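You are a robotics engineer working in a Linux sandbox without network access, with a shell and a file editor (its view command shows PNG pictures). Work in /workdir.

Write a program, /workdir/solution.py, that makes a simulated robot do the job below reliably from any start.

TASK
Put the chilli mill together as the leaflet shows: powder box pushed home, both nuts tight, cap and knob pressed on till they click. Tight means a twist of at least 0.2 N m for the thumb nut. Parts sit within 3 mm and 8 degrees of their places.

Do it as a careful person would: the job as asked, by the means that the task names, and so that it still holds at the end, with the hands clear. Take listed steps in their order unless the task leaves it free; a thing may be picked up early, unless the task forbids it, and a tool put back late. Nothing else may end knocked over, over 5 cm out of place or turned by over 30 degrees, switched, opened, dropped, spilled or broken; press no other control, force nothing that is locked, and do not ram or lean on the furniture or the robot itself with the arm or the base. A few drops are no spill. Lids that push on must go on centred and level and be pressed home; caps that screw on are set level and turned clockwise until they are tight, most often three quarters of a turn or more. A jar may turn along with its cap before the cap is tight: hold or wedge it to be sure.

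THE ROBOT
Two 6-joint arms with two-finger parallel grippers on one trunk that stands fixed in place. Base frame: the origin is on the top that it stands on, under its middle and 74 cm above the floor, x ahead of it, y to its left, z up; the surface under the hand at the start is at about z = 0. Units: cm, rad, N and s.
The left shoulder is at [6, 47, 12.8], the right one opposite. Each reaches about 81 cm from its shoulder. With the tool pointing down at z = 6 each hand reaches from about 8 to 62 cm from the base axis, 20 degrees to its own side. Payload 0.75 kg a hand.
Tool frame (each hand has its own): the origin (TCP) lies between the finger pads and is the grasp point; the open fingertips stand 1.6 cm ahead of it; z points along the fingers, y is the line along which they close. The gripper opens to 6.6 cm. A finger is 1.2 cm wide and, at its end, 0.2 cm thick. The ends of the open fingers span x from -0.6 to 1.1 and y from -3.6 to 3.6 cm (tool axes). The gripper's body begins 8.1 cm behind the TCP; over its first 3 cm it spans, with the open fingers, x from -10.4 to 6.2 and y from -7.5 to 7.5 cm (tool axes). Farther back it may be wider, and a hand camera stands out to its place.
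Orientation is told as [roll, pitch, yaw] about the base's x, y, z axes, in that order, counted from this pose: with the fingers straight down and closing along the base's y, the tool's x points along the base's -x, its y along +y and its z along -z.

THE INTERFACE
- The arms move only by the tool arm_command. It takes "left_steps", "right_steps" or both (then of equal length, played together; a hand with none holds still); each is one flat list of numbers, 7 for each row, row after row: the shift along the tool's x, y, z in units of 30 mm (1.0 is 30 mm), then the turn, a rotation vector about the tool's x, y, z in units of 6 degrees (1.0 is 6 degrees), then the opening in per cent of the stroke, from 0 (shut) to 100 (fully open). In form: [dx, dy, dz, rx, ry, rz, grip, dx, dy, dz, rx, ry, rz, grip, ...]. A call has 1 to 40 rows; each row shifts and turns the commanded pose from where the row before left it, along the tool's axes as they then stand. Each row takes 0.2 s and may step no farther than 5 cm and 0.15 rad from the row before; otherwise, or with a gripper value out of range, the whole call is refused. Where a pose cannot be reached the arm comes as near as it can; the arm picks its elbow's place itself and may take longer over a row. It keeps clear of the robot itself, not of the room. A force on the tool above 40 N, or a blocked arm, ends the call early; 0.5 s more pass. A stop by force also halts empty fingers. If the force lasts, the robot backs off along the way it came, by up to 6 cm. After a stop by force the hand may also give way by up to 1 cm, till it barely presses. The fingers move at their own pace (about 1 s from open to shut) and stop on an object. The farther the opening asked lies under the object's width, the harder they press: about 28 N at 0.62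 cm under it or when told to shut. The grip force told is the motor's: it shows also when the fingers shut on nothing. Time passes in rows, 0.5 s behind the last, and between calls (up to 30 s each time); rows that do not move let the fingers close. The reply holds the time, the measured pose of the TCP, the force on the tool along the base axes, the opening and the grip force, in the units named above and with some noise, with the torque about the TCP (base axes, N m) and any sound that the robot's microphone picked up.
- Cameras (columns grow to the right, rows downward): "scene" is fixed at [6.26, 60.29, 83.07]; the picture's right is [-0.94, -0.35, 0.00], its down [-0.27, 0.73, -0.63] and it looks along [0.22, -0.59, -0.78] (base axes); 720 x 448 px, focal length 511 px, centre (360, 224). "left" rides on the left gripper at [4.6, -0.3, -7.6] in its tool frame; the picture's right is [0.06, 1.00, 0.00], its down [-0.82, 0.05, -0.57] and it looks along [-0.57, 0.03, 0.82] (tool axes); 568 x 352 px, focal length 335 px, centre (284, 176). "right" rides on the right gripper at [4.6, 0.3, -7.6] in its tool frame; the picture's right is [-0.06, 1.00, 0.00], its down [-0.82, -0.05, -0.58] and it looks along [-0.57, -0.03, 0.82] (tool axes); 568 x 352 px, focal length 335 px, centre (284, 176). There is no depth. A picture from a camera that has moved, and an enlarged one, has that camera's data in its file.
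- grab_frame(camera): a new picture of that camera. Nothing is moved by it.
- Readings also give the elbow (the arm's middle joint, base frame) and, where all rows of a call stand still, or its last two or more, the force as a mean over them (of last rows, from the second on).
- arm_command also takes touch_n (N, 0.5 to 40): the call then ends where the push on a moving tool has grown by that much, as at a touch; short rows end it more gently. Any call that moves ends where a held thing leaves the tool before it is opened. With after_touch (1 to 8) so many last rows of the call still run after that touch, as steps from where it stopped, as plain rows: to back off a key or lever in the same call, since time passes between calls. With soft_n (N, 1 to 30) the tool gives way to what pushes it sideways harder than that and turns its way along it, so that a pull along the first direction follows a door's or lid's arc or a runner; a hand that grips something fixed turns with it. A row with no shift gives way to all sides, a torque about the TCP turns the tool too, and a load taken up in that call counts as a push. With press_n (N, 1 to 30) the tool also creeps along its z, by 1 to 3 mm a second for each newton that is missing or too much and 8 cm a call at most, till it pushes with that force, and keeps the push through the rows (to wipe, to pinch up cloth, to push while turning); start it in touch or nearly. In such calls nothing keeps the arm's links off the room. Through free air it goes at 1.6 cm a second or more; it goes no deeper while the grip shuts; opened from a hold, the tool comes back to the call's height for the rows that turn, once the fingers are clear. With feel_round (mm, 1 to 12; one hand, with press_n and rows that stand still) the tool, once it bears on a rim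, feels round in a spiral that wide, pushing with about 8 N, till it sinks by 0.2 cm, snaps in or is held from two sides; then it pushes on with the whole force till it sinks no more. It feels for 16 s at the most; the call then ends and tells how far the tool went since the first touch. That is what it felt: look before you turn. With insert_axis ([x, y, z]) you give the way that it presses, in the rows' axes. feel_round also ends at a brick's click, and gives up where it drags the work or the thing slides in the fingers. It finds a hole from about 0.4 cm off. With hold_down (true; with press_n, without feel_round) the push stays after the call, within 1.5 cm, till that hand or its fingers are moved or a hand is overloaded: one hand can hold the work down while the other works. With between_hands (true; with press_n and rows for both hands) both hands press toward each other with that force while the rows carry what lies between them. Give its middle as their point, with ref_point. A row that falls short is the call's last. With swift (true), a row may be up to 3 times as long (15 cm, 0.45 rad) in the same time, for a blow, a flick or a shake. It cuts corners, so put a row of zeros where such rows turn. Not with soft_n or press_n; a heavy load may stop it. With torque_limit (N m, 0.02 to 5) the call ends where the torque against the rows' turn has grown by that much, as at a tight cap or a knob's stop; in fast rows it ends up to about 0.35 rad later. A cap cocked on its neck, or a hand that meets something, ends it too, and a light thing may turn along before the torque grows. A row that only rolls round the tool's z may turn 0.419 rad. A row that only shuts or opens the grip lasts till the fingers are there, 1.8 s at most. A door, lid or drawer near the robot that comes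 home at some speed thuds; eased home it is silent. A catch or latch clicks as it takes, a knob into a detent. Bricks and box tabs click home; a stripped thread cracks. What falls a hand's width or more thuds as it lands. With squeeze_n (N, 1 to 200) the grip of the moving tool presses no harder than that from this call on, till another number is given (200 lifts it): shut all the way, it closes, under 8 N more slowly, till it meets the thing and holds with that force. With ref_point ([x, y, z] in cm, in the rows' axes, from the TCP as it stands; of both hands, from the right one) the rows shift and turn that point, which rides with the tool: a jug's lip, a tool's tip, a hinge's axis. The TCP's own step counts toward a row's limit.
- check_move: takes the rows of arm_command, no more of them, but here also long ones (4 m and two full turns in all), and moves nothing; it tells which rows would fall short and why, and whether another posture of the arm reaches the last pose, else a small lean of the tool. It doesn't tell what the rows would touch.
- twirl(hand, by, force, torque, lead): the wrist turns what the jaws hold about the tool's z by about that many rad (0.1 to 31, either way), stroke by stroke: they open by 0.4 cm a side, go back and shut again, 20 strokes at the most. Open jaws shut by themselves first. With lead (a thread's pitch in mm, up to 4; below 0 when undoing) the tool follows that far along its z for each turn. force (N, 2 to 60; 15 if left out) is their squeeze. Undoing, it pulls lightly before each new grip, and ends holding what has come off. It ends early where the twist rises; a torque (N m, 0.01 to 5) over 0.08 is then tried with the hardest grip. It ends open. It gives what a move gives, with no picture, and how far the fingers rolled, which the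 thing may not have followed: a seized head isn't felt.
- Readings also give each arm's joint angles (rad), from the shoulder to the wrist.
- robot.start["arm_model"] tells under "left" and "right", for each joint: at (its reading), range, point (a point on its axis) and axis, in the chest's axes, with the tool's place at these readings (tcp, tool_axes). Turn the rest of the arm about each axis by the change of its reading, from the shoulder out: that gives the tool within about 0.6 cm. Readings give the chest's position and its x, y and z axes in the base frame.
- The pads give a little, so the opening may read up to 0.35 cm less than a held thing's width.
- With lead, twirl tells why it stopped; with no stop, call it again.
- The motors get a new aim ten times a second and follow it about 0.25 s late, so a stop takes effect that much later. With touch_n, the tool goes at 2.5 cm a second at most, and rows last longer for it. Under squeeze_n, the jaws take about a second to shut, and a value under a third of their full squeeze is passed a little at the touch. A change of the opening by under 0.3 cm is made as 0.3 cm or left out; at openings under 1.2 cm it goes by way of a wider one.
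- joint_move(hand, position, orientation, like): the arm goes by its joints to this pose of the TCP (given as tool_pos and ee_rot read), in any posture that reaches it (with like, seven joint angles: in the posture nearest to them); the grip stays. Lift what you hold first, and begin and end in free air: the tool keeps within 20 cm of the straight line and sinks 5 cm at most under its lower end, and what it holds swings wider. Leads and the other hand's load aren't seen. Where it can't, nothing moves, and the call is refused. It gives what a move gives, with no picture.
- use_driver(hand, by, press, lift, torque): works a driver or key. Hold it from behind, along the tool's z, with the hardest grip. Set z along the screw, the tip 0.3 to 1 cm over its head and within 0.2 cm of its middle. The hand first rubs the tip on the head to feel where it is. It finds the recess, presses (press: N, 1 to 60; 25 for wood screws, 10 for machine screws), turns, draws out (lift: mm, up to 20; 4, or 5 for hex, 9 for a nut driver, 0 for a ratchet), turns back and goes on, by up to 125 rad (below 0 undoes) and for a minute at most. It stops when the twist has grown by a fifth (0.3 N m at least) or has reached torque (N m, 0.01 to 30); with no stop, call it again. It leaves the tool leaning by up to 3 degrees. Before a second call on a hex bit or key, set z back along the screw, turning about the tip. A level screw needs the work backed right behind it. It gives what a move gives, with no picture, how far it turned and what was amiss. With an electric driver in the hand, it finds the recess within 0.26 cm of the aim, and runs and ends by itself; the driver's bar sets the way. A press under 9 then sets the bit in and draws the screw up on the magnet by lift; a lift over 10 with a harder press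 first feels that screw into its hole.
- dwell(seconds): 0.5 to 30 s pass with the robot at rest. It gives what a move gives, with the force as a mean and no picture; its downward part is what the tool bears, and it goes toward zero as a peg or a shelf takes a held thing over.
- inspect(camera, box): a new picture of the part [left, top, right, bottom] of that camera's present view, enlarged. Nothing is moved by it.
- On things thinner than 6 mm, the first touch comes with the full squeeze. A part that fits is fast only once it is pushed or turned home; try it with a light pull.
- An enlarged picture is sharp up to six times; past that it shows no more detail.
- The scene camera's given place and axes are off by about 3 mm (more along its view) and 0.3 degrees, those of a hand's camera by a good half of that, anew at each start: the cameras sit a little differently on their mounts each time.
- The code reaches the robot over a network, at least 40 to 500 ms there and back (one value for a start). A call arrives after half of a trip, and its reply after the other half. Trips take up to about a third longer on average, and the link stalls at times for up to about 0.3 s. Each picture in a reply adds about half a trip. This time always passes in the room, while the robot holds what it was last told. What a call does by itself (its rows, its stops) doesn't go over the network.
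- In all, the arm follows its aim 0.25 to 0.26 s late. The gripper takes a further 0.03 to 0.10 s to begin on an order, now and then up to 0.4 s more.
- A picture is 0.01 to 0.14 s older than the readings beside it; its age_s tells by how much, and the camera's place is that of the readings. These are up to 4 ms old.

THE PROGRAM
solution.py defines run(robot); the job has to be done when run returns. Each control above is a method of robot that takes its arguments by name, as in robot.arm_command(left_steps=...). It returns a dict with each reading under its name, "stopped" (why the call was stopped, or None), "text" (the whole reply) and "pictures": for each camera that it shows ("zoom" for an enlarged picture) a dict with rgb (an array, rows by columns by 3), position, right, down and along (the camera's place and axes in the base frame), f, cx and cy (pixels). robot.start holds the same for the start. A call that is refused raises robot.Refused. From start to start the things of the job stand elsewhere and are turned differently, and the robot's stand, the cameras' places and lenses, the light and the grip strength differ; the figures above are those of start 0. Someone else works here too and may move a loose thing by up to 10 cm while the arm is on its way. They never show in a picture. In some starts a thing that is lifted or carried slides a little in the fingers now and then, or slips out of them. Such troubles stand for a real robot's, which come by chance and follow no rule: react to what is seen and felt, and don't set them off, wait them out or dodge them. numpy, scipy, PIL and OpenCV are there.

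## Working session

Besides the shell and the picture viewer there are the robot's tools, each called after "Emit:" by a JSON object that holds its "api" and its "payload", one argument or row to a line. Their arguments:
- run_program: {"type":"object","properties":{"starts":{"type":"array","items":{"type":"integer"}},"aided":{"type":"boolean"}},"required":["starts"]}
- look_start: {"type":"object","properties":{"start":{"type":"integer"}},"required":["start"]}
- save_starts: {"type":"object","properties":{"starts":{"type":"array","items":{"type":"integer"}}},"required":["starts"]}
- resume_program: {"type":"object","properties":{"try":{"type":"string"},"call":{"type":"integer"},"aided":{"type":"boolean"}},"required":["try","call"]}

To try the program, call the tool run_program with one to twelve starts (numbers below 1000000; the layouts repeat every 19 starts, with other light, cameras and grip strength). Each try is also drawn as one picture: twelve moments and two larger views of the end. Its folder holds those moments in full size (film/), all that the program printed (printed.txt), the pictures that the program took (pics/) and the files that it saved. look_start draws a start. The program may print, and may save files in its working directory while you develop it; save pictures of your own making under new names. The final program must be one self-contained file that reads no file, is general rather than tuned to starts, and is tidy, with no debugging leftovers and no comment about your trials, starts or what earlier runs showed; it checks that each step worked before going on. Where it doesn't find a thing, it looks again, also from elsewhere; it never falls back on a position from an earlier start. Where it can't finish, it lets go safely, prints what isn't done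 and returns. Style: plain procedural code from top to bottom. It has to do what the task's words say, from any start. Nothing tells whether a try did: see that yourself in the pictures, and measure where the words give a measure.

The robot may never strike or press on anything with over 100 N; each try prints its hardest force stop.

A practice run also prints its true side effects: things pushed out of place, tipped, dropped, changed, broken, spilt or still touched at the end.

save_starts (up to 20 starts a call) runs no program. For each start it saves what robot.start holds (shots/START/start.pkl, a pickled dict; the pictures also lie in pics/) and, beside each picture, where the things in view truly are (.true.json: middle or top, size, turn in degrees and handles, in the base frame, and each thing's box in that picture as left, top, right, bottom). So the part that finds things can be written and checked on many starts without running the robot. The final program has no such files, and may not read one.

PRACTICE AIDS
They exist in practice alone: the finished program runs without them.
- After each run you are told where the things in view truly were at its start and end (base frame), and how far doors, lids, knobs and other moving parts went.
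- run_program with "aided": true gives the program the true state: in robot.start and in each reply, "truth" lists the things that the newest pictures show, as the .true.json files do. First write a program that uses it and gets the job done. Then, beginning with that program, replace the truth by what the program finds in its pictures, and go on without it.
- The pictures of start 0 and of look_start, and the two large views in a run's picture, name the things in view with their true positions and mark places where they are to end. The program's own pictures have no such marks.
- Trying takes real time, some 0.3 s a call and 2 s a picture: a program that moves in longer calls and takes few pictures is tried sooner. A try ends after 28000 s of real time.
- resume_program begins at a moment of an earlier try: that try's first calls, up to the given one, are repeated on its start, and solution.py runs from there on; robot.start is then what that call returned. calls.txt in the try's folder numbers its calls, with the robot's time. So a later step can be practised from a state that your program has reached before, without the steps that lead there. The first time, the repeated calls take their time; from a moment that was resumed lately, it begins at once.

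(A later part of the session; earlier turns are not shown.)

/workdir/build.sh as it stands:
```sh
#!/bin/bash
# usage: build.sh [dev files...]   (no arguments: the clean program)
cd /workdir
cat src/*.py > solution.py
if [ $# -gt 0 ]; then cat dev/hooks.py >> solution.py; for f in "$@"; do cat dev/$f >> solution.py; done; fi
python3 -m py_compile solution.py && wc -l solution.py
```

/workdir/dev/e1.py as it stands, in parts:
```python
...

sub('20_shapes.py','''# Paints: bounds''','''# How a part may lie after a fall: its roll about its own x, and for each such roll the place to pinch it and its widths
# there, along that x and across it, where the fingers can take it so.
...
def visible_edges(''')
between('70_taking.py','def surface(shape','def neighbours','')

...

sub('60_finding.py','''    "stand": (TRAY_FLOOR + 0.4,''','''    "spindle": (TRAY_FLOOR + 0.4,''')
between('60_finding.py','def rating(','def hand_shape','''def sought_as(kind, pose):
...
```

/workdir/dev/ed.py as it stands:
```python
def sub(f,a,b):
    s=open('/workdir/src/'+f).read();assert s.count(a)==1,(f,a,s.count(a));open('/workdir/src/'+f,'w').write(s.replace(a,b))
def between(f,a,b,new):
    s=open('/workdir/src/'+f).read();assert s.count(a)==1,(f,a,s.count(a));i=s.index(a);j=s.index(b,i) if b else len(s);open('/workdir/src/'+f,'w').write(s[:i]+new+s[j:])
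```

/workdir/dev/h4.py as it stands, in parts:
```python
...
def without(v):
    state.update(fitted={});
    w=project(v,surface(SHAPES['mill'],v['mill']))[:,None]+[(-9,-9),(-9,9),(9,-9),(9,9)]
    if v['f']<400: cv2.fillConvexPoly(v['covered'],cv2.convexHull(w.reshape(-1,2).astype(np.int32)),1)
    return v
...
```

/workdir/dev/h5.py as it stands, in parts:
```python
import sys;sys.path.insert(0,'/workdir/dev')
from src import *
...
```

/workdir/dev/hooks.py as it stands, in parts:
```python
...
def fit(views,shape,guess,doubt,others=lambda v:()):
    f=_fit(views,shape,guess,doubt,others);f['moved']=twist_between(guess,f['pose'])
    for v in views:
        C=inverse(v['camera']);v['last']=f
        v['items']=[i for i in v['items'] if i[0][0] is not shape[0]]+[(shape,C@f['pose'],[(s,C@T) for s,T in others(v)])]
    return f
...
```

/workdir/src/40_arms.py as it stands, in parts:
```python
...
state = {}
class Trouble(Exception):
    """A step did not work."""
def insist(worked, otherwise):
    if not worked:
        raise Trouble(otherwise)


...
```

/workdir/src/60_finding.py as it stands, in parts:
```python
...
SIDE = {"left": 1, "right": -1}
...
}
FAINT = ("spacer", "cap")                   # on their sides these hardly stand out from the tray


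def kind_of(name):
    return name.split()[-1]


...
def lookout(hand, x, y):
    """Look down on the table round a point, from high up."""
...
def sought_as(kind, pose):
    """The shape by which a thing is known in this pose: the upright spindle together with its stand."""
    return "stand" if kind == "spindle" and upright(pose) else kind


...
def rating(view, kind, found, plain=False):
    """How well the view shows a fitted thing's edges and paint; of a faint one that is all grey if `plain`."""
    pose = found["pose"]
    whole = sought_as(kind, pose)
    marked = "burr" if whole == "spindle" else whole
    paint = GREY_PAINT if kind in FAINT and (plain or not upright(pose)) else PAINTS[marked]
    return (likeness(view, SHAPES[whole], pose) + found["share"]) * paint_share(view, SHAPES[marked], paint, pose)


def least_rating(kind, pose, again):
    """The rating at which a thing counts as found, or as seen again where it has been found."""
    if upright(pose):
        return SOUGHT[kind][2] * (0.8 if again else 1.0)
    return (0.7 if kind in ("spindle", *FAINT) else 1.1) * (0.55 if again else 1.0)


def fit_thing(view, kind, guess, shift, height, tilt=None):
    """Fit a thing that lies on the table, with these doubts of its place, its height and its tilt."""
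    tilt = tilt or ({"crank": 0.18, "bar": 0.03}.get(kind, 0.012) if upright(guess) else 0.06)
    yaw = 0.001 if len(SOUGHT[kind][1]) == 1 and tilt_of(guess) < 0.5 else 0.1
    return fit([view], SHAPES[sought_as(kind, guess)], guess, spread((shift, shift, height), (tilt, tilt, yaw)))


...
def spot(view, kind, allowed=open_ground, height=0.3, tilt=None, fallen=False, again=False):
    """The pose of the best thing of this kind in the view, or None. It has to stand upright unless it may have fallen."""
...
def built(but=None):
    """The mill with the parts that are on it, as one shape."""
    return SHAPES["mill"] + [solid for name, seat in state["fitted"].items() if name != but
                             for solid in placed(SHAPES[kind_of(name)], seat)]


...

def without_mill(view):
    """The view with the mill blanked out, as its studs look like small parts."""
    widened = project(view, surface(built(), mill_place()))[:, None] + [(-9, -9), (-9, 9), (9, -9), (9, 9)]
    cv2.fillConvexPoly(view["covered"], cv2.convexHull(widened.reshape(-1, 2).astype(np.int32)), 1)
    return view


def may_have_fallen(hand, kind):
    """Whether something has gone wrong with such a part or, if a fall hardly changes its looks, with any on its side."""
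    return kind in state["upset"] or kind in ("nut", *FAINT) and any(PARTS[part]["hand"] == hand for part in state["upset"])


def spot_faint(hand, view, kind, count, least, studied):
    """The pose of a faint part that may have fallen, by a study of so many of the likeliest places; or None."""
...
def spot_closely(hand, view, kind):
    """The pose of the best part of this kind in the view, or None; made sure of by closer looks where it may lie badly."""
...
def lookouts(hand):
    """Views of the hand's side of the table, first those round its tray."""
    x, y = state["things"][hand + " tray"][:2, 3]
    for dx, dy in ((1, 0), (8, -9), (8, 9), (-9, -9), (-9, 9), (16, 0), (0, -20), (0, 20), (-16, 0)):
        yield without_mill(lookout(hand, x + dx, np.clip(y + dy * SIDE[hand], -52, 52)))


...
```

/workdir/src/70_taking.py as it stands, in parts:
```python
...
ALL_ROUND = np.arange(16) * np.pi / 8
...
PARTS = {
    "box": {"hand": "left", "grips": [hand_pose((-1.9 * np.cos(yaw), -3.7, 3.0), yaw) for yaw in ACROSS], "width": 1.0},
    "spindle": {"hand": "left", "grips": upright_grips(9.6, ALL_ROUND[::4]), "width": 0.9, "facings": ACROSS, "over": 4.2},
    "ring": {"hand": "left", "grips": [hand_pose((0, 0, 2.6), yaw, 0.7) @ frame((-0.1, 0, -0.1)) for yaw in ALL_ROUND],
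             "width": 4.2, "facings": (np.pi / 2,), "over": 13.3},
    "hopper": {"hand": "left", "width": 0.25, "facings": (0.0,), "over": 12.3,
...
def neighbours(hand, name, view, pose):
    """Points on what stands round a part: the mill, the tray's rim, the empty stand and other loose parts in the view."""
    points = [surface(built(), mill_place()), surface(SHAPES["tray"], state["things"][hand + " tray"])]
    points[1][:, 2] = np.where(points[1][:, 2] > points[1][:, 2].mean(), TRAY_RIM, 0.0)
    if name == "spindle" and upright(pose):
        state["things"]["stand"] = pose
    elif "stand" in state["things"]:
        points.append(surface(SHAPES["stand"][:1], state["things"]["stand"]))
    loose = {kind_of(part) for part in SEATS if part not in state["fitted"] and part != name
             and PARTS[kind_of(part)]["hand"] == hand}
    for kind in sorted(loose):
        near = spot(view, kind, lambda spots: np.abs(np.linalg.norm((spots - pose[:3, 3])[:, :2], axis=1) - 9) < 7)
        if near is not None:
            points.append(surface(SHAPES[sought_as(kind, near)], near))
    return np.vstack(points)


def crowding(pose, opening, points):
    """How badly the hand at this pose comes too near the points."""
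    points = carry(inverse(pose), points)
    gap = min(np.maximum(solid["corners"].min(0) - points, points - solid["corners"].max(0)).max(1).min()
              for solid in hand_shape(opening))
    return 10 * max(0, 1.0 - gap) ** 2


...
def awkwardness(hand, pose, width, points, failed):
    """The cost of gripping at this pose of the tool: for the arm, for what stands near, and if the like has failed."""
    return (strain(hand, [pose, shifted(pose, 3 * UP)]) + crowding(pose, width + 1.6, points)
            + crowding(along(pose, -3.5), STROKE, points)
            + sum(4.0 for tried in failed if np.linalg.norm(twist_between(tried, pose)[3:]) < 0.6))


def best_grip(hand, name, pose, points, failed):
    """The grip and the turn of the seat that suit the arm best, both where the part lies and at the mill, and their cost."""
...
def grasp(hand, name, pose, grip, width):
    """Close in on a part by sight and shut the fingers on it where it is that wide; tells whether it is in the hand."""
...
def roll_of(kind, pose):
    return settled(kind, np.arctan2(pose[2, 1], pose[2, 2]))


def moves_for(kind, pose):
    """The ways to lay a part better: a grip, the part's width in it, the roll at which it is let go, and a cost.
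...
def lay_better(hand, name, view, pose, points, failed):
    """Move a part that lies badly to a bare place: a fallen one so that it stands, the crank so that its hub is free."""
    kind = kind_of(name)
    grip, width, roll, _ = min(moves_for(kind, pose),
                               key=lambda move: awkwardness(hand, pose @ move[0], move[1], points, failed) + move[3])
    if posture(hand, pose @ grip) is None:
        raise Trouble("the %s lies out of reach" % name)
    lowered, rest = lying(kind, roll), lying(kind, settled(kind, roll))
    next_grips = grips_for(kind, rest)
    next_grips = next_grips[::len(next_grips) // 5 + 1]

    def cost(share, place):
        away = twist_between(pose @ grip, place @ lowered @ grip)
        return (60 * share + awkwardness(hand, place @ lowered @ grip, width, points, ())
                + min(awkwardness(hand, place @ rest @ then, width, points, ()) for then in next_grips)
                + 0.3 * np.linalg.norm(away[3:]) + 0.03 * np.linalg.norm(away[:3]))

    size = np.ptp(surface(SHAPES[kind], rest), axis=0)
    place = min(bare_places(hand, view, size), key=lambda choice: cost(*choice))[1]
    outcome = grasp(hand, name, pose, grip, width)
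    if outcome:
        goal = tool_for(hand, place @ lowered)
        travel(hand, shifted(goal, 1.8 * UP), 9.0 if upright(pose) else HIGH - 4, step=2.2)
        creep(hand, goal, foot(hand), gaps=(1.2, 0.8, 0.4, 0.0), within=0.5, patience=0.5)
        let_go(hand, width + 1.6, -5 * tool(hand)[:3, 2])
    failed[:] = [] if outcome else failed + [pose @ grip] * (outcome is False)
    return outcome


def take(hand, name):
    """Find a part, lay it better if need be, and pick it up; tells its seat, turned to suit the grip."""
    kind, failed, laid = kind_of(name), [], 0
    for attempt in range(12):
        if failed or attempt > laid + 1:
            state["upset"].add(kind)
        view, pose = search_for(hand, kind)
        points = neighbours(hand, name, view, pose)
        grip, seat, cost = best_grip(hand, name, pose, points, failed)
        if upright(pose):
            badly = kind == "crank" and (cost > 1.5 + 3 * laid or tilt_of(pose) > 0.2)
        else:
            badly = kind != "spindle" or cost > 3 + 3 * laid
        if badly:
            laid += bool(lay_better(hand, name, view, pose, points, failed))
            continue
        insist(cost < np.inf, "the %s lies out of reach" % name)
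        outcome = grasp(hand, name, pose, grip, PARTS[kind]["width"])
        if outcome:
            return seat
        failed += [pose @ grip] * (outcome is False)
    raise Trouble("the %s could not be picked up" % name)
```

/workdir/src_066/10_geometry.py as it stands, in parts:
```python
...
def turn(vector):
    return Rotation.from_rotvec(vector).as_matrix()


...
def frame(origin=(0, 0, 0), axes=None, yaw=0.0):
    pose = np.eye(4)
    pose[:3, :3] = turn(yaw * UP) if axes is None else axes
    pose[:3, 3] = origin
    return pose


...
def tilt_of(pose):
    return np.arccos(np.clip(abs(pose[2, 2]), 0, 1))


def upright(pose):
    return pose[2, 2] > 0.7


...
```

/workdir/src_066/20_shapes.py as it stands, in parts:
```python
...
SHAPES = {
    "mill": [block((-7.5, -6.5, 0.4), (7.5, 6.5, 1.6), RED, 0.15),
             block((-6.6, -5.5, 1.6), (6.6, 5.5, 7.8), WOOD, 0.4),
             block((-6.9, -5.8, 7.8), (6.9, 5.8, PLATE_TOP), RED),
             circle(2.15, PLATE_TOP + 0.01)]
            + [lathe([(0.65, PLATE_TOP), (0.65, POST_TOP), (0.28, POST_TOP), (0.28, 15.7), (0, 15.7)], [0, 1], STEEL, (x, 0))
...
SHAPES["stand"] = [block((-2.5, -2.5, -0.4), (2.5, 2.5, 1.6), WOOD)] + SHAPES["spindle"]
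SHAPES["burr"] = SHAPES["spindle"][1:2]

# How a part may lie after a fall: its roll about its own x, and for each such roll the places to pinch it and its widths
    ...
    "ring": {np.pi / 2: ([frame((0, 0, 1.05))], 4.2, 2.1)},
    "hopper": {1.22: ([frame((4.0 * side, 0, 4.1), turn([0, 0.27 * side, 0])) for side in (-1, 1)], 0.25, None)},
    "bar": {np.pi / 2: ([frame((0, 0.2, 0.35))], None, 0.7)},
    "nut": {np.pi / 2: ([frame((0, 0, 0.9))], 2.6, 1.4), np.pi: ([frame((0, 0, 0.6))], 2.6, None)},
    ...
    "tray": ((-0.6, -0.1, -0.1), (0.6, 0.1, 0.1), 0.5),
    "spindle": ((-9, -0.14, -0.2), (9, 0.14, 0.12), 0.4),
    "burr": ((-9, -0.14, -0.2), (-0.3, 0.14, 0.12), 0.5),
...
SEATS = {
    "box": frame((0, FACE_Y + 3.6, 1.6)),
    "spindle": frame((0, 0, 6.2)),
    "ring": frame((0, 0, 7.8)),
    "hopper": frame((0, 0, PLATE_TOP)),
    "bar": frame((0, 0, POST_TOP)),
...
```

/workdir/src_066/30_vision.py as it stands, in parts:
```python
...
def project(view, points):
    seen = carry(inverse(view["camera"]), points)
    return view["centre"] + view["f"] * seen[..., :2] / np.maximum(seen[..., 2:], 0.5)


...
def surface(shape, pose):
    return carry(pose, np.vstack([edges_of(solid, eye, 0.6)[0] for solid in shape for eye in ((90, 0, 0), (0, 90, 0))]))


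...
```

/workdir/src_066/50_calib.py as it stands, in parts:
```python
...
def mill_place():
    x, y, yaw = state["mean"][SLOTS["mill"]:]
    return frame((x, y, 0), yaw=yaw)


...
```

View /workdir/pics/a.png

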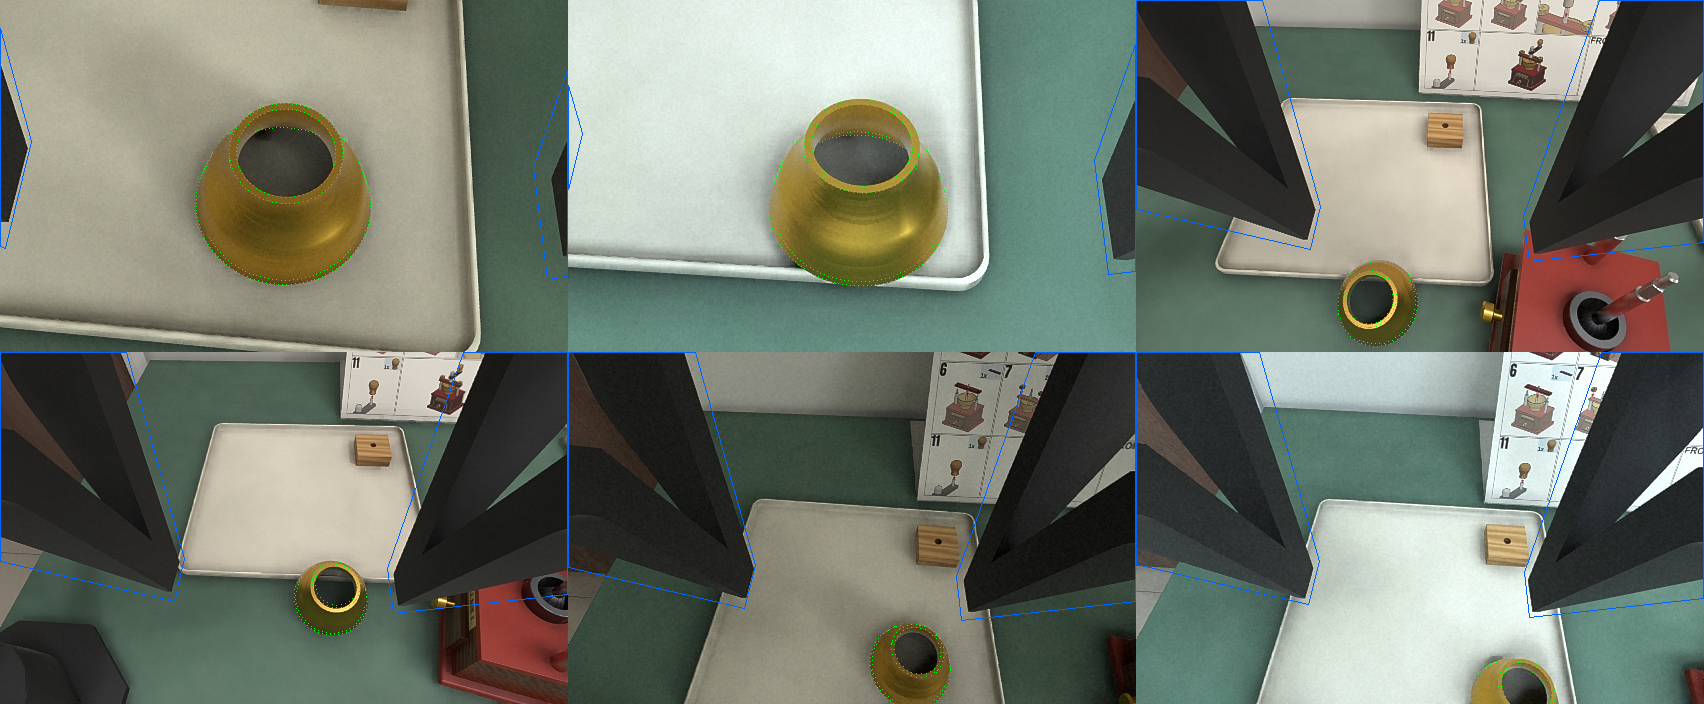

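```bash
cd /workdir && cp -r src src_068 && cat dev/ed.py && python3 - <<'E'
import sys;sys.path.insert(0,'/workdir/dev')
from ed import *
sub('20_shapes.py','''SHAPES["burr"] = SHAPES["spindle"][1:2]
''','''SHAPES["fallen spindle"] = [dict(solid, weight=weight) for solid, weight in zip(SHAPES["spindle"], (1, 3, 1, 1, 1))]
SHAPES["burr"] = SHAPES["spindle"][1:2]
''')
sub('20_shapes.py','''    "hopper": {1.22: ([frame((4.0 * side, 0, 4.1), turn([0, 0.27 * side, 0])) for side in (-1, 1)], 0.25, None)},
''','''    "hopper": {1.22: ([frame((4.0 * side, 0, 4.1), turn([0, 0.27 * side, 0])) for side in (-1, 1)], 0.25, None),
               np.pi: ([frame((0, 0, 0.3))], 5.0, None)},
''')
sub('20_shapes.py','''    "spindle": ((-9, -0.14, -0.2), (9, 0.14, 0.12), 0.4),''','''    "fallen spindle": ((-9, -0.14, -0.2), (9, 0.14, 0.12), 0.4),''')
sub('60_finding.py','''FAINT = ("spacer", "cap")                   # on their sides these hardly stand out from the tray
''','''FAINT = ("spacer", "cap")                   # on their sides these hardly stand out from the tray
LARGE = ("box", "spindle", "ring", "hopper")    # of these one view shows how they lean
''')
sub('60_finding.py','''    return "stand" if kind == "spindle" and upright(pose) else kind
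''','''    return kind if kind != "spindle" else "stand" if upright(pose) else "fallen spindle"
''')
sub('60_finding.py','''    marked = "burr" if whole == "spindle" else whole''','''    marked = "burr" if whole == "fallen spindle" else whole''')
sub('60_finding.py','''    return (0.7 if kind in ("spindle", *FAINT) else 1.1) * (0.55 if again else 1.0)''',
'''    return (0.7 if kind in FAINT else 0.85 if kind == "spindle" else 1.1) * (0.55 if again else 1.0)''')
sub('60_finding.py','''    tilt = tilt or ({"crank": 0.18, "bar": 0.03}.get(kind, 0.012) if upright(guess) else 0.06)
''','''    usual = {"crank": 0.18, "bar": 0.03}.get(kind, 0.012) if upright(guess) else 0.06
    tilt = tilt or (0.1 if kind in LARGE and kind in state["upset"] else usual)
''')
between('60_finding.py','def without_mill(view):','def may_have_fallen','''def without(view, things, margin):
    """The view with these shapes at their poses blanked out, and so many pixels round them."""
    covered = view["covered"].copy()
    for shape, pose in things:
        widened = project(view, surface(shape, pose))[:, None] + margin * np.array([(-1, -1), (-1, 1), (1, -1), (1, 1)])
        cv2.fillConvexPoly(covered, cv2.convexHull(widened.reshape(-1, 2).astype(np.int32)), 1)
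    return dict(view, covered=covered, maps={})


def other_parts(view, kind, allowed=open_ground):
    """The shapes and poses of the loose parts of other kinds that stand in the view on this hand's side."""
    loose = {kind_of(name) for name in SEATS if name not in state["fitted"]}
    poses = {part: spot(view, part, allowed) for part in sorted(loose - {kind}) if PARTS[part]["hand"] == view["hand"]}
    return [(SHAPES[sought_as(part, pose)], pose) for part, pose in poses.items() if pose is not None]


''')
E
grep -n "def between" -A8 dev/ed.py; sed -n '/^def without/,$p' src/60_finding.py
```

```text
def sub(f,a,b):
    s=open('/workdir/src/'+f).read();assert s.count(a)==1,(f,a,s.count(a));open('/workdir/src/'+f,'w').write(s.replace(a,b))
def between(f,a,b,new):
    s=open('/workdir/src/'+f).read();assert s.count(a)==1,(f,a,s.count(a));i=s.index(a);j=s.index(b,i) if b else len(s);open('/workdir/src/'+f,'w').write(s[:i]+new+s[j:])
3:def between(f,a,b,new):
4-    s=open('/workdir/src/'+f).read();assert s.count(a)==1,(f,a,s.count(a));i=s.index(a);j=s.index(b,i) if b else len(s);open('/workdir/src/'+f,'w').write(s[:i]+new+s[j:])
def without(view, things, margin):
    """The view with these shapes at their poses blanked out, and so many pixels round them."""
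    covered = view["covered"].copy()
    for shape, pose in things:
        widened = project(view, surface(shape, pose))[:, None] + margin * np.array([(-1, -1), (-1, 1), (1, -1), (1, 1)])
        cv2.fillConvexPoly(covered, cv2.convexHull(widened.reshape(-1, 2).astype(np.int32)), 1)
    return dict(view, covered=covered, maps={})


def other_parts(view, kind, allowed=open_ground):
    """The shapes and poses of the loose parts of other kinds that stand in the view on this hand's side."""
    loose = {kind_of(name) for name in SEATS if name not in state["fitted"]}
    poses = {part: spot(view, part, allowed) for part in sorted(loose - {kind}) if PARTS[part]["hand"] == view["hand"]}
    return [(SHAPES[sought_as(part, pose)], pose) for part, pose in poses.items() if pose is not None]


def may_have_fallen(hand, kind):
    """Whether something has gone wrong with such a part or, if a fall hardly changes its looks, with any on its side."""
    return kind in state["upset"] or kind in ("nut", *FAINT) and any(PARTS[part]["hand"] == hand for part in state["upset"])


def spot_faint(hand, view, kind, count, least, studied):
    """The pose of a faint part that may have fallen, by a study of so many of the likeliest places; or None."""
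    standing = spot(view, kind)
    for place in ([] if standing is None else [middle_of(kind, standing)]) + specks(view, open_ground, count):
        if all(np.linalg.norm((place - earlier)[:2]) > 1.2 for earlier in studied):
            studied.append(place)
            pose, merit = study(hand, kind, place)
            if merit > least:
                return pose
    return None


def spot_closely(hand, view, kind):
    """The pose of the best part of this kind in the view, or None; made sure of by closer looks where it may lie badly."""
    upset = may_have_fallen(hand, kind)
    rough = spot(view, kind, fallen=upset)
    if rough is None or not (upset or kind == "crank"):
        return rough
    middle = middle_of(kind, rough)
    pose, merit = study(hand, kind, middle, yaw_of(rough)) if kind in ("nut", "crank") else (None, 0.0)
    if pose is not None:
        return pose if merit > 1.2 else None
    lookout(hand, *middle[:2])
    return spot(look(hand, middle, 2.5), kind, lambda spots: np.linalg.norm((spots - middle)[:, :2], axis=1) < 3,
                fallen=upset, again=True)


def lookouts(hand):
    """Views of the hand's side of the table, first those round its tray."""
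    x, y = state["things"][hand + " tray"][:2, 3]
    for dx, dy in ((1, 0), (8, -9), (8, 9), (-9, -9), (-9, 9), (16, 0), (0, -20), (0, 20), (-16, 0)):
        yield without_mill(lookout(hand, x + dx, np.clip(y + dy * SIDE[hand], -52, 52)))


def search_for(hand, kind):
    """Look for a part, and for a faint one that may have fallen twice, the second time more thoroughly.

    Tells the view and the part's pose."""
    studying = kind in FAINT and may_have_fallen(hand, kind)
    for count, least in ((3, 0.9), (7, 0.78))[:1 + studying]:
        studied = []
        for view in lookouts(hand):
            pose = spot_faint(hand, view, kind, count, least, studied) if studying else spot_closely(hand, view, kind)
            if pose is not None:
                return view, pose
    raise Trouble("the %s was not found" % kind)
```

```bash
cd /workdir && python3 - <<'E'
import sys;sys.path.insert(0,'/workdir/dev')
from ed import *
between('60_finding.py','def without(view, things, margin):','def may_have_fallen','''def without(view, things, margin):
    """The view with these shapes at their poses blanked out, and so many pixels round them."""
    covered = view["covered"].copy()
    for shape, pose in things:
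        widened = project(view, surface(shape, pose))[:, None] + margin * np.array([(-1, -1), (-1, 1), (1, -1), (1, 1)])
        cv2.fillConvexPoly(covered, cv2.convexHull(widened.reshape(-1, 2).astype(np.int32)), 1)
    return dict(view, covered=covered)


def other_parts(view, name, allowed=open_ground):
    """The shapes and poses of this hand's other loose parts that stand in the view."""
    loose = {kind_of(part) for part in SEATS if part not in state["fitted"] and part != name}
    poses = {kind: spot(view, kind, allowed) for kind in sorted(loose) if PARTS[kind]["hand"] == view["hand"]}
    return [(SHAPES[sought_as(kind, pose)], pose) for kind, pose in poses.items() if pose is not None]


''')
between('60_finding.py','def lookouts(hand):',None,'''def lookouts(hand):
    """Views of the hand's side of the table, first those round its tray; without the mill, whose studs look like parts."""
    x, y = state["things"][hand + " tray"][:2, 3]
    for dx, dy in ((1, 0), (8, -9), (8, 9), (-9, -9), (-9, 9), (16, 0), (0, -20), (0, 20), (-16, 0)):
        yield without(lookout(hand, x + dx, np.clip(y + dy * SIDE[hand], -52, 52)), [(built(), mill_place())], 9)


def search_for(hand, kind, missed):
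    """Look for a part; tells the view and the part's pose.

    A place where it has been missed twice is left to a second round, which is also more thorough for a faint part."""
    fallen = may_have_fallen(hand, kind)
    studying = fallen and kind in FAINT
    doubtful = [(SHAPES[kind], pose) for index, pose in enumerate(missed)
                if any(np.linalg.norm((pose - earlier)[:3, 3]) < 2 for earlier in missed[:index])]
    for count, least, hidden in ((3, 0.9, doubtful), (7, 0.78, []))[:2 if studying or doubtful else 1]:
        studied = []
        for view in lookouts(hand):
            rest = without(view, hidden + (other_parts(view, kind) if fallen and kind in LARGE else []), 2)
            pose = spot_faint(hand, rest, kind, count, least, studied) if studying else spot_closely(hand, rest, kind)
            if pose is not None:
                return view, pose
    raise Trouble("the %s was not found" % kind)

''')
between('70_taking.py','''    loose = {kind_of(part) for part in SEATS''','''def crowding''','''    near = other_parts(view, name, lambda spots: np.abs(np.linalg.norm((spots - pose[:3, 3])[:, :2], axis=1) - 9) < 7)
    return np.vstack(points + [surface(*part) for part in near])


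''')
sub('70_taking.py','''    grip, width, roll, _ = min(moves_for(kind, pose),
                               key=lambda move: awkwardness(hand, pose @ move[0], move[1], points, failed) + move[3])
''','''    on_its_head = kind != "crank" and roll_of(kind, pose) == np.pi          # and round, so alike from all sides
    choices = [(pose @ frame(yaw=yaw), *move) for yaw in ALL_ROUND[::2 if on_its_head else 16] for move in moves_for(kind, pose)]
    pose, grip, width, roll, _ = min(choices, key=lambda way: awkwardness(hand, way[0] @ way[1], way[2], points, failed) + way[4])
''')
between('70_taking.py','''    kind, failed, laid = kind_of(name), [], 0''',None,'''    kind, failed, missed, laid = kind_of(name), [], [], 0
    for attempt in range(12):
        if failed or attempt > laid + 1:
            state["upset"].add(kind)
        view, pose = search_for(hand, kind, missed)
        points = neighbours(hand, name, view, pose)
        grip, seat, cost = best_grip(hand, name, pose, points, failed)
        if upright(pose):
            badly = kind == "crank" and (cost > 1.5 + 3 * laid or tilt_of(pose) > 0.2)
        else:
            badly = kind != "spindle" or cost > 3 + 3 * laid
        if badly:
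            outcome = lay_better(hand, name, view, pose, points, failed)
            laid += bool(outcome)
        else:
            insist(cost < np.inf, "the %s lies out of reach" % name)
            outcome = grasp(hand, name, pose, grip, PARTS[kind]["width"])
            if outcome:
                return seat
            failed += [pose @ grip] * (outcome is False)
        missed = [] if outcome else missed + [pose]
    raise Trouble("the %s could not be picked up" % name)

''')
E
grep -n "without_mill\|search_for(" src/*.py dev/hooks.py dev/d*.py; cat dev/d1.py
```

```text
src/60_finding.py:371:def search_for(hand, kind, missed):
src/70_taking.py:231:        view, pose = search_for(hand, kind, missed)
dev/d1.py:25:    kind=kind_of(name);view,P=search_for(h,kind);pts=neighbours(h,name,view,P)
PLAN={(33.5,11.62):[('first nut',1,1.3,1),('spacer',1,1.1,0)],
      (34.55,7.73):[('cap',1,1.2,0),('spacer',0,1.0,0),('bar',0,.4,0),('knob',1,1.0,0)],
      (35.14,5.17):[('crank',0,1.1,1),('bar',1,.3,0)],
      (33.98,10.17):[('crank',0,1.6,0),('cap',0,1.1,0),('crank',1,.7,0)],
      (34.82,6.77):[('ring',0,1.3,0),('spindle',0,.3,0)],
      (33.26,12.3):[('spindle',1,.5,0)]}
def drop(h,axis,angle,z):
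    """tilt the hand about its x (0) or y (1) and open it"""
    now=tool(h);tray=state['things'][h+' tray'][:3,3]
    at=now[:3,3]+.3*(tray-now[:3,3]);up=frame((*at[:2],z+5),now[:3,:3])
    slide(h,shifted(now,(z+5-now[2,3])*UP));slide(h,up)
    ways=[up@frame(axes=turn(s*angle*np.eye(3)[axis])) for s in (1,-1)]
    def bad(P):
        q=state['arms'][h]['joints']
        for X in line(up,P): q=solve(h,X,q)
        R=state['arms'][h]['range'];return np.maximum(R[:,0]+.1-q,q-R[:,1]+.1).clip(0).sum()*10+max(0,.3-q[4])+max(0,stretch(h,P)-57)+max(0,25-stretch(h,P))+max(0,-P[2,2]*0+P[2,2]*.1)+(np.linalg.norm(carry(P,(0,0,-12))[:2]-mill_place()[:2,3])<20)*3
    P=min(ways,key=bad);slide(h,P,1.8);slide(h,shifted(P,-5*UP));set_fingers(h,STROKE);state['arms'][h]['held']=None
    slide(h,P);slide(h,up)
EXCL=[];_sp2=spot
def spot(v,k,allowed=open_ground,*a,**kw):
    if kw.get('fallen') and k=='nut': return _sp2(v,k,lambda s:allowed(s)&(np.linalg.norm(s[:,:2]-EXCL[0],axis=1)>2.5),*a,**kw)
    return _sp2(v,k,allowed,*a,**kw)
def flip(h,name):
    global moves_for
    kind=kind_of(name);view,P=search_for(h,kind);pts=neighbours(h,name,view,P)
    r=roll_of(kind,P)
    if abs(abs(r)-np.pi/2)>.1: return note('NO FLIP',r)
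    keep=moves_for;pin,w,_=TUMBLES[kind][r];side=np.sign(r)
    def rev(k,pose):
        if abs(abs(roll_of(k,pose))-np.pi/2)>.1: return keep(k,pose)
        return [(pin[0]@frame(axes=turn([-r,0,0]))@hand_pose((0,0,0),-np.pi/2*(side if l>0 else -side),l)@PAD@frame((0,0,-1.)),w,r+side*1.42,0) for l in(.8,-.58)]
    moves_for=rev
    try: note('FLIPPED',lay_better(h,name,view,P,pts,[]))
    finally: moves_for=keep
def run(robot):
    robot=Spy(robot);set_up(robot)
    plan=PLAN[min(PLAN,key=lambda k:np.hypot(*(np.array(k)-robot.start['left_tool_pos'][:2])))]
    survey();place_mill()
    for name,axis,angle,over in plan:
        h=PARTS[kind_of(name)]['hand']
        try:
            if name=='spindle': watch_mill('right',(0,0,11))
            else: make_room(other(h))
            take(h,name)
            if 'nut' in name: look(h);EXCL[:]=[min(NUTS,key=lambda t:t['centre'][2])['centre'][:2]]
            drop(h,axis,angle,12 if name=='spindle' else 11 if angle>1.4 or name=='hopper' else 9)
            state['upset'].add(kind_of(name));save('dropped_'+kind_of(name))
            if over: flip(h,name)
            if name=='spindle':
                fit_loose(h,name);note('== FITTED',rel(name));save('spindle')
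                if len(plan)==1:
                    for st_ in STEPS:
                        if st_[0] in('bar','spacer','crank'): do_step(*st_)
            else: take(h,name);look(h);note('== TAKEN',name,truth(name));put_back(h)
        except Exception: note(traceback.format_exc())
    flush()
```

```bash
cd /workdir && sed -i "s/v\['items'\]=\[i for i in v\['items'\]/v['items'][:]=[i for i in v['items']/" dev/hooks.py && cat > dev/d3b.py <<'E'
SEED=2;ALWAYS=['spindle','ring','hopper','hopper','knob'];SOME=['first nut','crank','bar'];COUNT=2
E
./build.sh d3.py d3b.py
```

```text
2474 solution.py
```

Emit:
{"api": "run_program", "payload": {
  "starts": [140,135,117,121,128],
  "aided": true
}}

```text
start 140: the program ran to its end; ended at 1826 s after 1093 calls; force stops 0; side effects: ml burr was dropped, not set down; ml crank was dropped, not set down; ml hopper was dropped, not set down; picture: runs/069_start140/film.png
truly, at the start (base frame, cm): chilli mill middle [36.8, -6.8, 7.9], turned -92.0 degrees; powder box middle [31.2, 12.2, 2.4], turned -90.0 degrees; burr spindle middle [45.3, 9.8, 7.5], turned -90.0 degrees; ring burr middle [30.2, 24.2, 1.5], turned -90.0 degrees; brass hopper middle [42.7, 22.8, 2.8], turned -90.0 degrees; red bridge bar middle [45.0, -31.0, 1.6], turned -90.0 degrees; white spacer middle [29.0, -39.0, 1.4], turned -90.0 degrees; black crank middle [48.3, -46.6, 2.5], turned 1.0 degrees; thumb nut middle [29.0, -26.0, 1.1], turned -90.0 degrees; thumb nut middle [29.0, -32.5, 1.1], turned -90.0 degrees; domed cap middle [29.0, -45.0, 1.4], turned -90.0 degrees; wooden crank knob middle [38.5, -44.0, 2.2], turned -90.0 degrees; crank tray middle [36.5, -36.0, 0.7], turned -90.0 degrees; burr tray middle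 [37.2, 19.8, 1.2], turned -90.0 degrees; leaflet middle [63.4, -7.0, 13.3], turned -92.0 degrees
truly, at the end (base frame, cm): chilli mill middle [17.2, -1.5, 7.9], turned 172.0 degrees; powder box middle [17.4, 0.6, 3.5], turned 173.0 degrees; burr spindle middle [17.1, -1.6, 12.8], turned -96.0 degrees; ring burr middle [17.2, -1.6, 8.8], turned 142.0 degrees; brass hopper middle [17.3, -1.7, 10.9], turned 139.0 degrees; red bridge bar middle [17.1, -1.6, 14.1], turned 172.0 degrees; white spacer middle [17.1, -1.6, 15.5], turned -120.0 degrees; black crank middle [16.7, -5.2, 17.7], turned -96.0 degrees; thumb nut middle [11.6, -0.8, 15.2], turned 27.0 degrees; thumb nut middle [22.7, -2.3, 15.2], turned 166.0 degrees; domed cap middle [17.1, -1.7, 19.2], turned -103.0 degrees; wooden crank knob middle [16.4, -8.8, 18.6], turned -85.0 degrees; crank tray middle [36.5, -36.0, 0.7], turned -90.0 degrees; burr tray middle [37.2, 19.8, 1.2], turned -90.0 degrees
{'spindle': 1, 'ring': 1, 'hopper': 2, 'knob': 1, np.str_('first nut'): 1, np.str_('crank'): 1}
The mill is put together.

start 135: the program ran to its end; ended at 1585 s after 1156 calls; force stops 2, the hardest at 44 N; side effects: ml hopper was dropped, not set down; ml bridge was dropped, not set down; ml burr was dropped, not set down; picture: runs/069_start135/film.png
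truly, at the start (base frame, cm): chilli mill middle [36.9, -2.2, 7.9], turned 131.0 degrees; powder box middle [30.0, 20.3, 2.4], turned -87.0 degrees; burr spindle middle [44.1, 18.4, 7.5], turned -87.0 degrees; ring burr middle [28.5, 32.3, 1.5], turned -87.0 degrees; brass hopper middle [41.1, 31.3, 2.8], turned -87.0 degrees; red bridge bar middle [45.0, -28.0, 1.6], turned -89.0 degrees; white spacer middle [29.1, -36.2, 1.4], turned -89.0 degrees; black crank middle [51.7, -30.4, 2.4], turned -52.0 degrees; thumb nut middle [28.9, -23.2, 1.1], turned -89.0 degrees; thumb nut middle [29.0, -29.7, 1.1], turned -89.0 degrees; domed cap middle [29.2, -42.2, 1.4], turned -89.0 degrees; wooden crank knob middle [38.7, -41.1, 2.2], turned -89.0 degrees; crank tray middle [36.6, -33.1, 0.7], turned -89.0 degrees; burr tray middle [35.7, 28.1, 1.2], turned -87.0 degrees; leaflet middle [63.2, -1.3, 13.3], turned -91.0 degrees
truly, at the end (base frame, cm): chilli mill middle [18.0, -1.3, 7.9], turned 172.0 degrees; powder box middle [18.2, 0.8, 3.5], turned 172.0 degrees; burr spindle middle [18.0, -1.4, 12.8], turned -10.0 degrees; ring burr middle [18.0, -1.2, 8.8], turned 67.0 degrees; brass hopper middle [17.9, -1.3, 10.9], turned -179.0 degrees; red bridge bar middle [18.0, -1.4, 14.1], turned 172.0 degrees; white spacer middle [18.0, -1.4, 15.5], turned -121.0 degrees; black crank middle [17.4, -4.9, 17.7], turned -100.0 degrees; thumb nut middle [12.4, -0.5, 15.2], turned 28.0 degrees; thumb nut middle [23.5, -2.1, 15.2], turned -147.0 degrees; domed cap middle [18.0, -1.5, 19.2], turned -97.0 degrees; wooden crank knob middle [16.8, -8.5, 18.6], turned -82.0 degrees; crank tray middle [36.6, -33.1, 0.7], turned -89.0 degrees; burr tray middle [35.7, 28.1,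 1.2], turned -87.0 degrees
{'spindle': 1, 'ring': 1, 'hopper': 2, 'knob': 1, np.str_('bar'): 1, np.str_('crank'): 1}
The mill is put together.

start 117: the program ran to its end; ended at 423 s after 220 calls; force stops 0; side effects: none; picture: runs/069_start117/film.png
truly, at the start (base frame, cm): chilli mill middle [31.1, 2.4, 7.9], turned -57.0 degrees; powder box middle [26.1, 24.9, 2.4], turned -90.0 degrees; burr spindle middle [40.1, 22.3, 7.5], turned -90.0 degrees; ring burr middle [25.2, 36.9, 1.5], turned -90.0 degrees; brass hopper middle [37.7, 35.4, 2.8], turned -90.0 degrees; red bridge bar middle [40.0, -21.0, 1.6], turned -90.0 degrees; white spacer middle [24.0, -29.0, 1.4], turned -90.0 degrees; black crank middle [32.9, -25.5, 2.1], turned 30.0 degrees; thumb nut middle [24.0, -16.0, 1.1], turned -90.0 degrees; thumb nut middle [24.0, -22.5, 1.1], turned -90.0 degrees; domed cap middle [24.0, -35.0, 1.4], turned -90.0 degrees; wooden crank knob middle [33.5, -34.0, 2.2], turned -90.0 degrees; crank tray middle [31.5, -26.0, 0.7], turned -90.0 degrees; burr tray middle [32.2, 32.4, 1.2], turned -90.0 degrees; leaflet middle [57.5, 3.5, 13.3], turned -90.0 degrees
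truly, at the end (base frame, cm): chilli mill middle [17.3, -0.1, 7.9], turned 164.0 degrees; powder box middle [17.9, 1.9, 3.5], turned 164.0 degrees; burr spindle middle [24.4, 10.9, 0.9], turned -72.0 degrees; ring burr middle [25.2, 36.9, 1.5], turned -90.0 degrees; brass hopper middle [37.7, 35.4, 2.8], turned -90.0 degrees; red bridge bar middle [40.0, -21.0, 1.6], turned -90.0 degrees; white spacer middle [24.0, -29.0, 1.4], turned -90.0 degrees; black crank middle [32.9, -25.5, 2.1], turned 30.0 degrees; thumb nut middle [24.0, -16.0, 1.1], turned -90.0 degrees; thumb nut middle [24.0, -22.5, 1.1], turned -90.0 degrees; domed cap middle [24.0, -35.0, 1.4], turned -90.0 degrees; wooden crank knob middle [33.5, -34.0, 2.2], turned -90.0 degrees; crank tray middle [31.5, -26.0, 0.7], turned -90.0 degrees; burr tray middle [32.2, 32.4, 1.2], turned -90.0 degrees; top lunch tin middle [15.5, -68.5, 2.3], turned -90.0 degrees
{'spindle': 1, 'ring': 1, 'hopper': 2, 'knob': 1, np.str_('bar'): 1, np.str_('first nut'): 1}
Stopped: the spindle was not found. Not done: spindle, ring, hopper, bar, first nut, second nut, spacer, crank, cap, knob.

start 121: the program ran to its end; ended at 523 s after 388 calls; force stops 0; side effects: ml spindle was dropped, not set down; ml burr was dropped, not set down; ml hopper was dropped, not set down; picture: runs/069_start121/film.png
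truly, at the start (base frame, cm): chilli mill middle [36.8, -6.8, 7.9], turned -92.0 degrees; powder box middle [31.2, 12.2, 2.4], turned -90.0 degrees; burr spindle middle [45.3, 9.8, 7.5], turned -90.0 degrees; ring burr middle [30.2, 24.2, 1.5], turned -90.0 degrees; brass hopper middle [42.7, 22.8, 2.8], turned -90.0 degrees; red bridge bar middle [45.0, -31.0, 1.6], turned -90.0 degrees; white spacer middle [29.0, -39.0, 1.4], turned -90.0 degrees; black crank middle [48.3, -46.6, 2.5], turned 1.0 degrees; thumb nut middle [29.0, -26.0, 1.1], turned -90.0 degrees; thumb nut middle [29.0, -32.5, 1.1], turned -90.0 degrees; domed cap middle [29.0, -45.0, 1.4], turned -90.0 degrees; wooden crank knob middle [38.5, -44.0, 2.2], turned -90.0 degrees; burr tray middle [37.2, 19.8, 1.2], turned -90.0 degrees; crank tray middle [36.5, -36.0, 0.7], turned -90.0 degrees; leaflet middle [63.4, -7.0, 13.3], turned -92.0 degrees
truly, at the end (base frame, cm): chilli mill middle [17.0, -1.9, 7.9], turned 168.0 degrees; powder box middle [17.4, 0.2, 3.5], turned 169.0 degrees; burr spindle middle [17.0, -1.9, 12.8], turned -60.0 degrees; ring burr middle [17.0, -1.9, 8.8], turned 124.0 degrees; brass hopper middle [25.5, 16.7, 3.5], turned -58.0 degrees; red bridge bar middle [45.0, -31.0, 1.6], turned -90.0 degrees; white spacer middle [29.0, -39.0, 1.4], turned -90.0 degrees; black crank middle [48.3, -46.6, 2.5], turned 1.0 degrees; thumb nut middle [29.0, -26.0, 1.1], turned -90.0 degrees; thumb nut middle [29.0, -32.5, 1.1], turned -90.0 degrees; domed cap middle [29.0, -45.0, 1.4], turned -90.0 degrees; wooden crank knob middle [38.5, -44.0, 2.2], turned -90.0 degrees; crank tray middle [36.5, -36.0, 0.7], turned -90.0 degrees; burr tray middle [37.2, 20.1, 1.2], turned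 -90.0 degrees
{'spindle': 1, 'ring': 1, 'hopper': 2, 'knob': 1, np.str_('crank'): 1, np.str_('bar'): 1}
Stopped: the left arm cannot reach where it has to go. Not done: hopper, bar, first nut, second nut, spacer, crank, cap, knob.

start 128: the program ran to its end; ended at 1592 s after 1080 calls; force stops 0; side effects: ml bridge was dropped, not set down; ml burr was dropped, not set down; ml hopper was dropped, not set down; picture: runs/069_start128/film.png
truly, at the start (base frame, cm): chilli mill middle [37.4, 4.2, 7.9], turned -102.0 degrees; powder box middle [25.3, 25.3, 2.4], turned -92.0 degrees; burr spindle middle [39.3, 22.3, 7.5], turned -92.0 degrees; brass hopper middle [37.3, 35.4, 2.8], turned -92.0 degrees; red bridge bar middle [40.0, -21.0, 1.6], turned -90.0 degrees; white spacer middle [24.0, -29.0, 1.4], turned -90.0 degrees; black crank middle [34.9, -43.3, 2.4], turned -110.0 degrees; thumb nut middle [24.0, -16.0, 1.1], turned -90.0 degrees; thumb nut middle [24.0, -22.5, 1.1], turned -90.0 degrees; domed cap middle [24.0, -35.0, 1.4], turned -90.0 degrees; wooden crank knob middle [33.5, -34.0, 2.2], turned -90.0 degrees; crank tray middle [31.5, -26.0, 0.7], turned -90.0 degrees; leaflet middle [57.6, 3.2, 13.3], turned -90.0 degrees; burr tray middle [31.7, 32.6, 1.2], turned -92.0 degrees
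truly, at the end (base frame, cm): chilli mill middle [20.0, -0.6, 7.9], turned 172.0 degrees; powder box middle [20.2, 1.5, 3.5], turned 172.0 degrees; burr spindle middle [20.0, -0.7, 12.8], turned -9.0 degrees; ring burr middle [20.0, -0.7, 8.8], turned 99.0 degrees; brass hopper middle [20.0, -0.8, 10.9], turned 129.0 degrees; red bridge bar middle [19.9, -0.7, 14.1], turned 172.0 degrees; white spacer middle [20.0, -0.7, 15.5], turned -143.0 degrees; black crank middle [19.5, -4.2, 17.7], turned -99.0 degrees; thumb nut middle [14.5, 0.2, 15.2], turned -127.0 degrees; thumb nut middle [25.5, -1.5, 15.2], turned -176.0 degrees; domed cap middle [20.0, -0.8, 19.2], turned -135.0 degrees; wooden crank knob middle [18.9, -7.8, 18.6], turned -113.0 degrees; burr tray middle [31.7, 32.6, 1.2], turned -92.0 degrees; crank tray middle [31.5, -26.0, 0.7], turned -90.0 degrees; top lunch tin middle [15.5, -68.5, 2.3], turned -90.0 degrees
{'spindle': 1, 'ring': 1, 'hopper': 2, 'knob': 1, np.str_('bar'): 1, np.str_('first nut'): 1}
The mill is put together.
```

```bash
cd /workdir; for s in 117; do echo "=== $s"; awk '/DROP spindle/{p=1} p' runs/069_start$s/log.txt | grep -E "DROP|TROUBLE|  ! |spot |LAY|grasp |NOT THERE" | cut -c1-190 | head -14; done; echo == 121; awk '/DROP hopper/{p=1} p' runs/069_start121/log.txt | grep -E "DROP|TROUBLE|  ! |spot |LAY|grasp |NOT THERE" | cut -c1-200 | head -30
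```

```text
=== 117
 129   201 #### DROP spindle at <26.34 10.15 21.70 y-11.2 t0.7>
 130   202 TROUBLE <run_path>.Trouble: dropped
 135   210   spot spindle None 0.0:1.08 1.7:0.75 ([24.7, 10.4, 1.0], -72.0, 96, [-1.7, 3.6], '@135')
 137   215   spot spindle None 0.0:1.17 1.7:0.40 ([24.7, 10.4, 1.0], -72.0, 96, [-1.7, 3.6], '@137')
 139   220   spot spindle None 0.0:0.10 1.7:0.58 ([24.7, 10.4, 1.0], -72.0, 96, [-1.7, 3.6], '@139')
 141   226   spot spindle None 0.0:0.92 1.7:0.40 ([24.7, 10.4, 1.0], -72.0, 96, [-1.7, 3.6], '@141')
 143   231   spot spindle None 1.7:0.24 ([24.7, 10.4, 1.0], -72.0, 96, [-1.7, 3.6], '@143')
 145   237   spot spindle None 0.0:1.14 1.7:0.65 ([24.7, 10.4, 1.0], -72.0, 96, [-1.7, 3.6], '@145')
 147   242   spot spindle (31.9 12.0 1.8 roll 1.75 pitch 0.01 xyaw -77) 0.0:1.08 1.7:0.92 ([24.7, 10.4, 1.0], -72.0, 96, [-1.7, 3.6], '@147')
 150   247   spot spindle (31.7 12.0 1.8 roll 1.67 pitch -0.05 xyaw -75) 1.7:1.24 ([24.7, 10.4, 1.0], -72.0, 96, [-1.7, 3.6], '@150')
 150   247   LAY spindle (31.7 12.0 1.8 roll 1.67 pitch -0.05 xyaw -75) 415.3 326.0 432.2 438.3 385.1 438.1 64.7 47.1 93.3 149.8 96.8 358.9 29.6 6.1 62.1
 162   264    ! arm_command {} ['stopped in row 6 (left hand): the held thing left the tool; cp is now the measured one'] 'stopped in row 6 (left hand): the held thing left the tool;
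 165   271   grasp spindle 0.9 False shut 0.80 short 0.10
 167   274   spot spindle None 0.0:1.08 1.7:0.78 ([24.4, 10.9, 0.9], -72.0, 96, [-1.7, 3.6], '@167')
== 121
 339   450 #### DROP hopper at <30.38 13.49 27.37 y-114.1 t7.0>
 340   451 TROUBLE <run_path>.Trouble: dropped
 355   471   spot hopper None 1.2:0.29 ([25.5, 16.7, 3.5], -58.0, 170, [0.1, 6.9], '@355')
 357   474   spot hopper None  ([25.5, 16.7, 3.5], -58.0, 170, [0.1, 6.9], '@357')
 359   476   spot hopper None  ([25.5, 16.7, 3.5], -58.0, 170, [0.1, 6.9], '@359')
 361   479   spot hopper (26.4 16.7 5.5 roll 3.14 pitch -0.17 xyaw -0) 0.0:0.91 1.2:1.27 3.1:1.98 ([25.5, 16.7, 3.5], -58.0, 170, [0.1, 6.9], '@361')
 364   481   spot hopper (26.3 16.6 5.9 roll -3.14 pitch -0.17 xyaw 0) 0.0:0.75 1.2:0.94 3.1:1.95 ([25.5, 16.7, 3.5], -58.0, 170, [0.1, 6.9], '@364')
 364   481   LAY hopper (26.3 16.6 5.9 roll -3.14 pitch -0.17 xyaw 0) 1.4 18.6 4.3 3.1 5.2
 364   481 TROUBLE <run_path>.Trouble: the left arm cannot reach where it has to go
 366   487   spot hopper None 0.0:0.49 1.2:0.24 3.1:1.04 ([25.5, 16.7, 3.5], -58.0, 170, [0.1, 6.9], '@366')
 368   490   spot hopper None  ([25.5, 16.7, 3.5], -58.0, 170, [0.1, 6.9], '@368')
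 370   492   spot hopper None  ([25.5, 16.7, 3.5], -58.0, 170, [0.1, 6.9], '@370')
 372   495   spot hopper (26.4 16.7 5.4 roll 3.14 pitch -0.17 xyaw -0) 0.0:0.90 1.2:1.26 3.1:1.98 ([25.5, 16.7, 3.5], -58.0, 170, [0.1, 6.9], '@372')
 375   497   spot hopper (26.2 16.6 5.9 roll -3.14 pitch -0.17 xyaw 0) 0.0:0.73 1.2:0.91 3.1:1.95 ([25.5, 16.7, 3.5], -58.0, 170, [0.1, 6.9], '@375')
 375   497   LAY hopper (26.2 16.6 5.9 roll -3.14 pitch -0.17 xyaw 0) 1.4 19.5 4.3 3.1 5.2
 375   497 TROUBLE <run_path>.Trouble: the left arm cannot reach where it has to go
 377   503   spot hopper None 0.0:0.51 1.2:0.21 3.1:1.08 ([25.5, 16.7, 3.5], -58.0, 170, [0.1, 6.9], '@377')
 379   506   spot hopper None  ([25.5, 16.7, 3.5], -58.0, 170, [0.1, 6.9], '@379')
 381   508   spot hopper None  ([25.5, 16.7, 3.5], -58.0, 170, [0.1, 6.9], '@381')
 383   511   spot hopper (26.3 16.7 5.5 roll 3.14 pitch -0.17 xyaw -0) 0.0:0.89 1.2:1.27 3.1:2.02 ([25.5, 16.7, 3.5], -58.0, 170, [0.1, 6.9], '@383')
 386   513   spot hopper (26.2 16.6 5.9 roll -3.14 pitch -0.17 xyaw 0) 0.0:0.76 1.2:0.91 3.1:1.96 ([25.5, 16.7, 3.5], -58.0, 170, [0.1, 6.9], '@386')
 386   513   LAY hopper (26.2 16.6 5.9 roll -3.14 pitch -0.17 xyaw 0) 1.4 19.7 4.3 3.1 5.2
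 386   513 TROUBLE <run_path>.Trouble: the left arm cannot reach where it has to go
```

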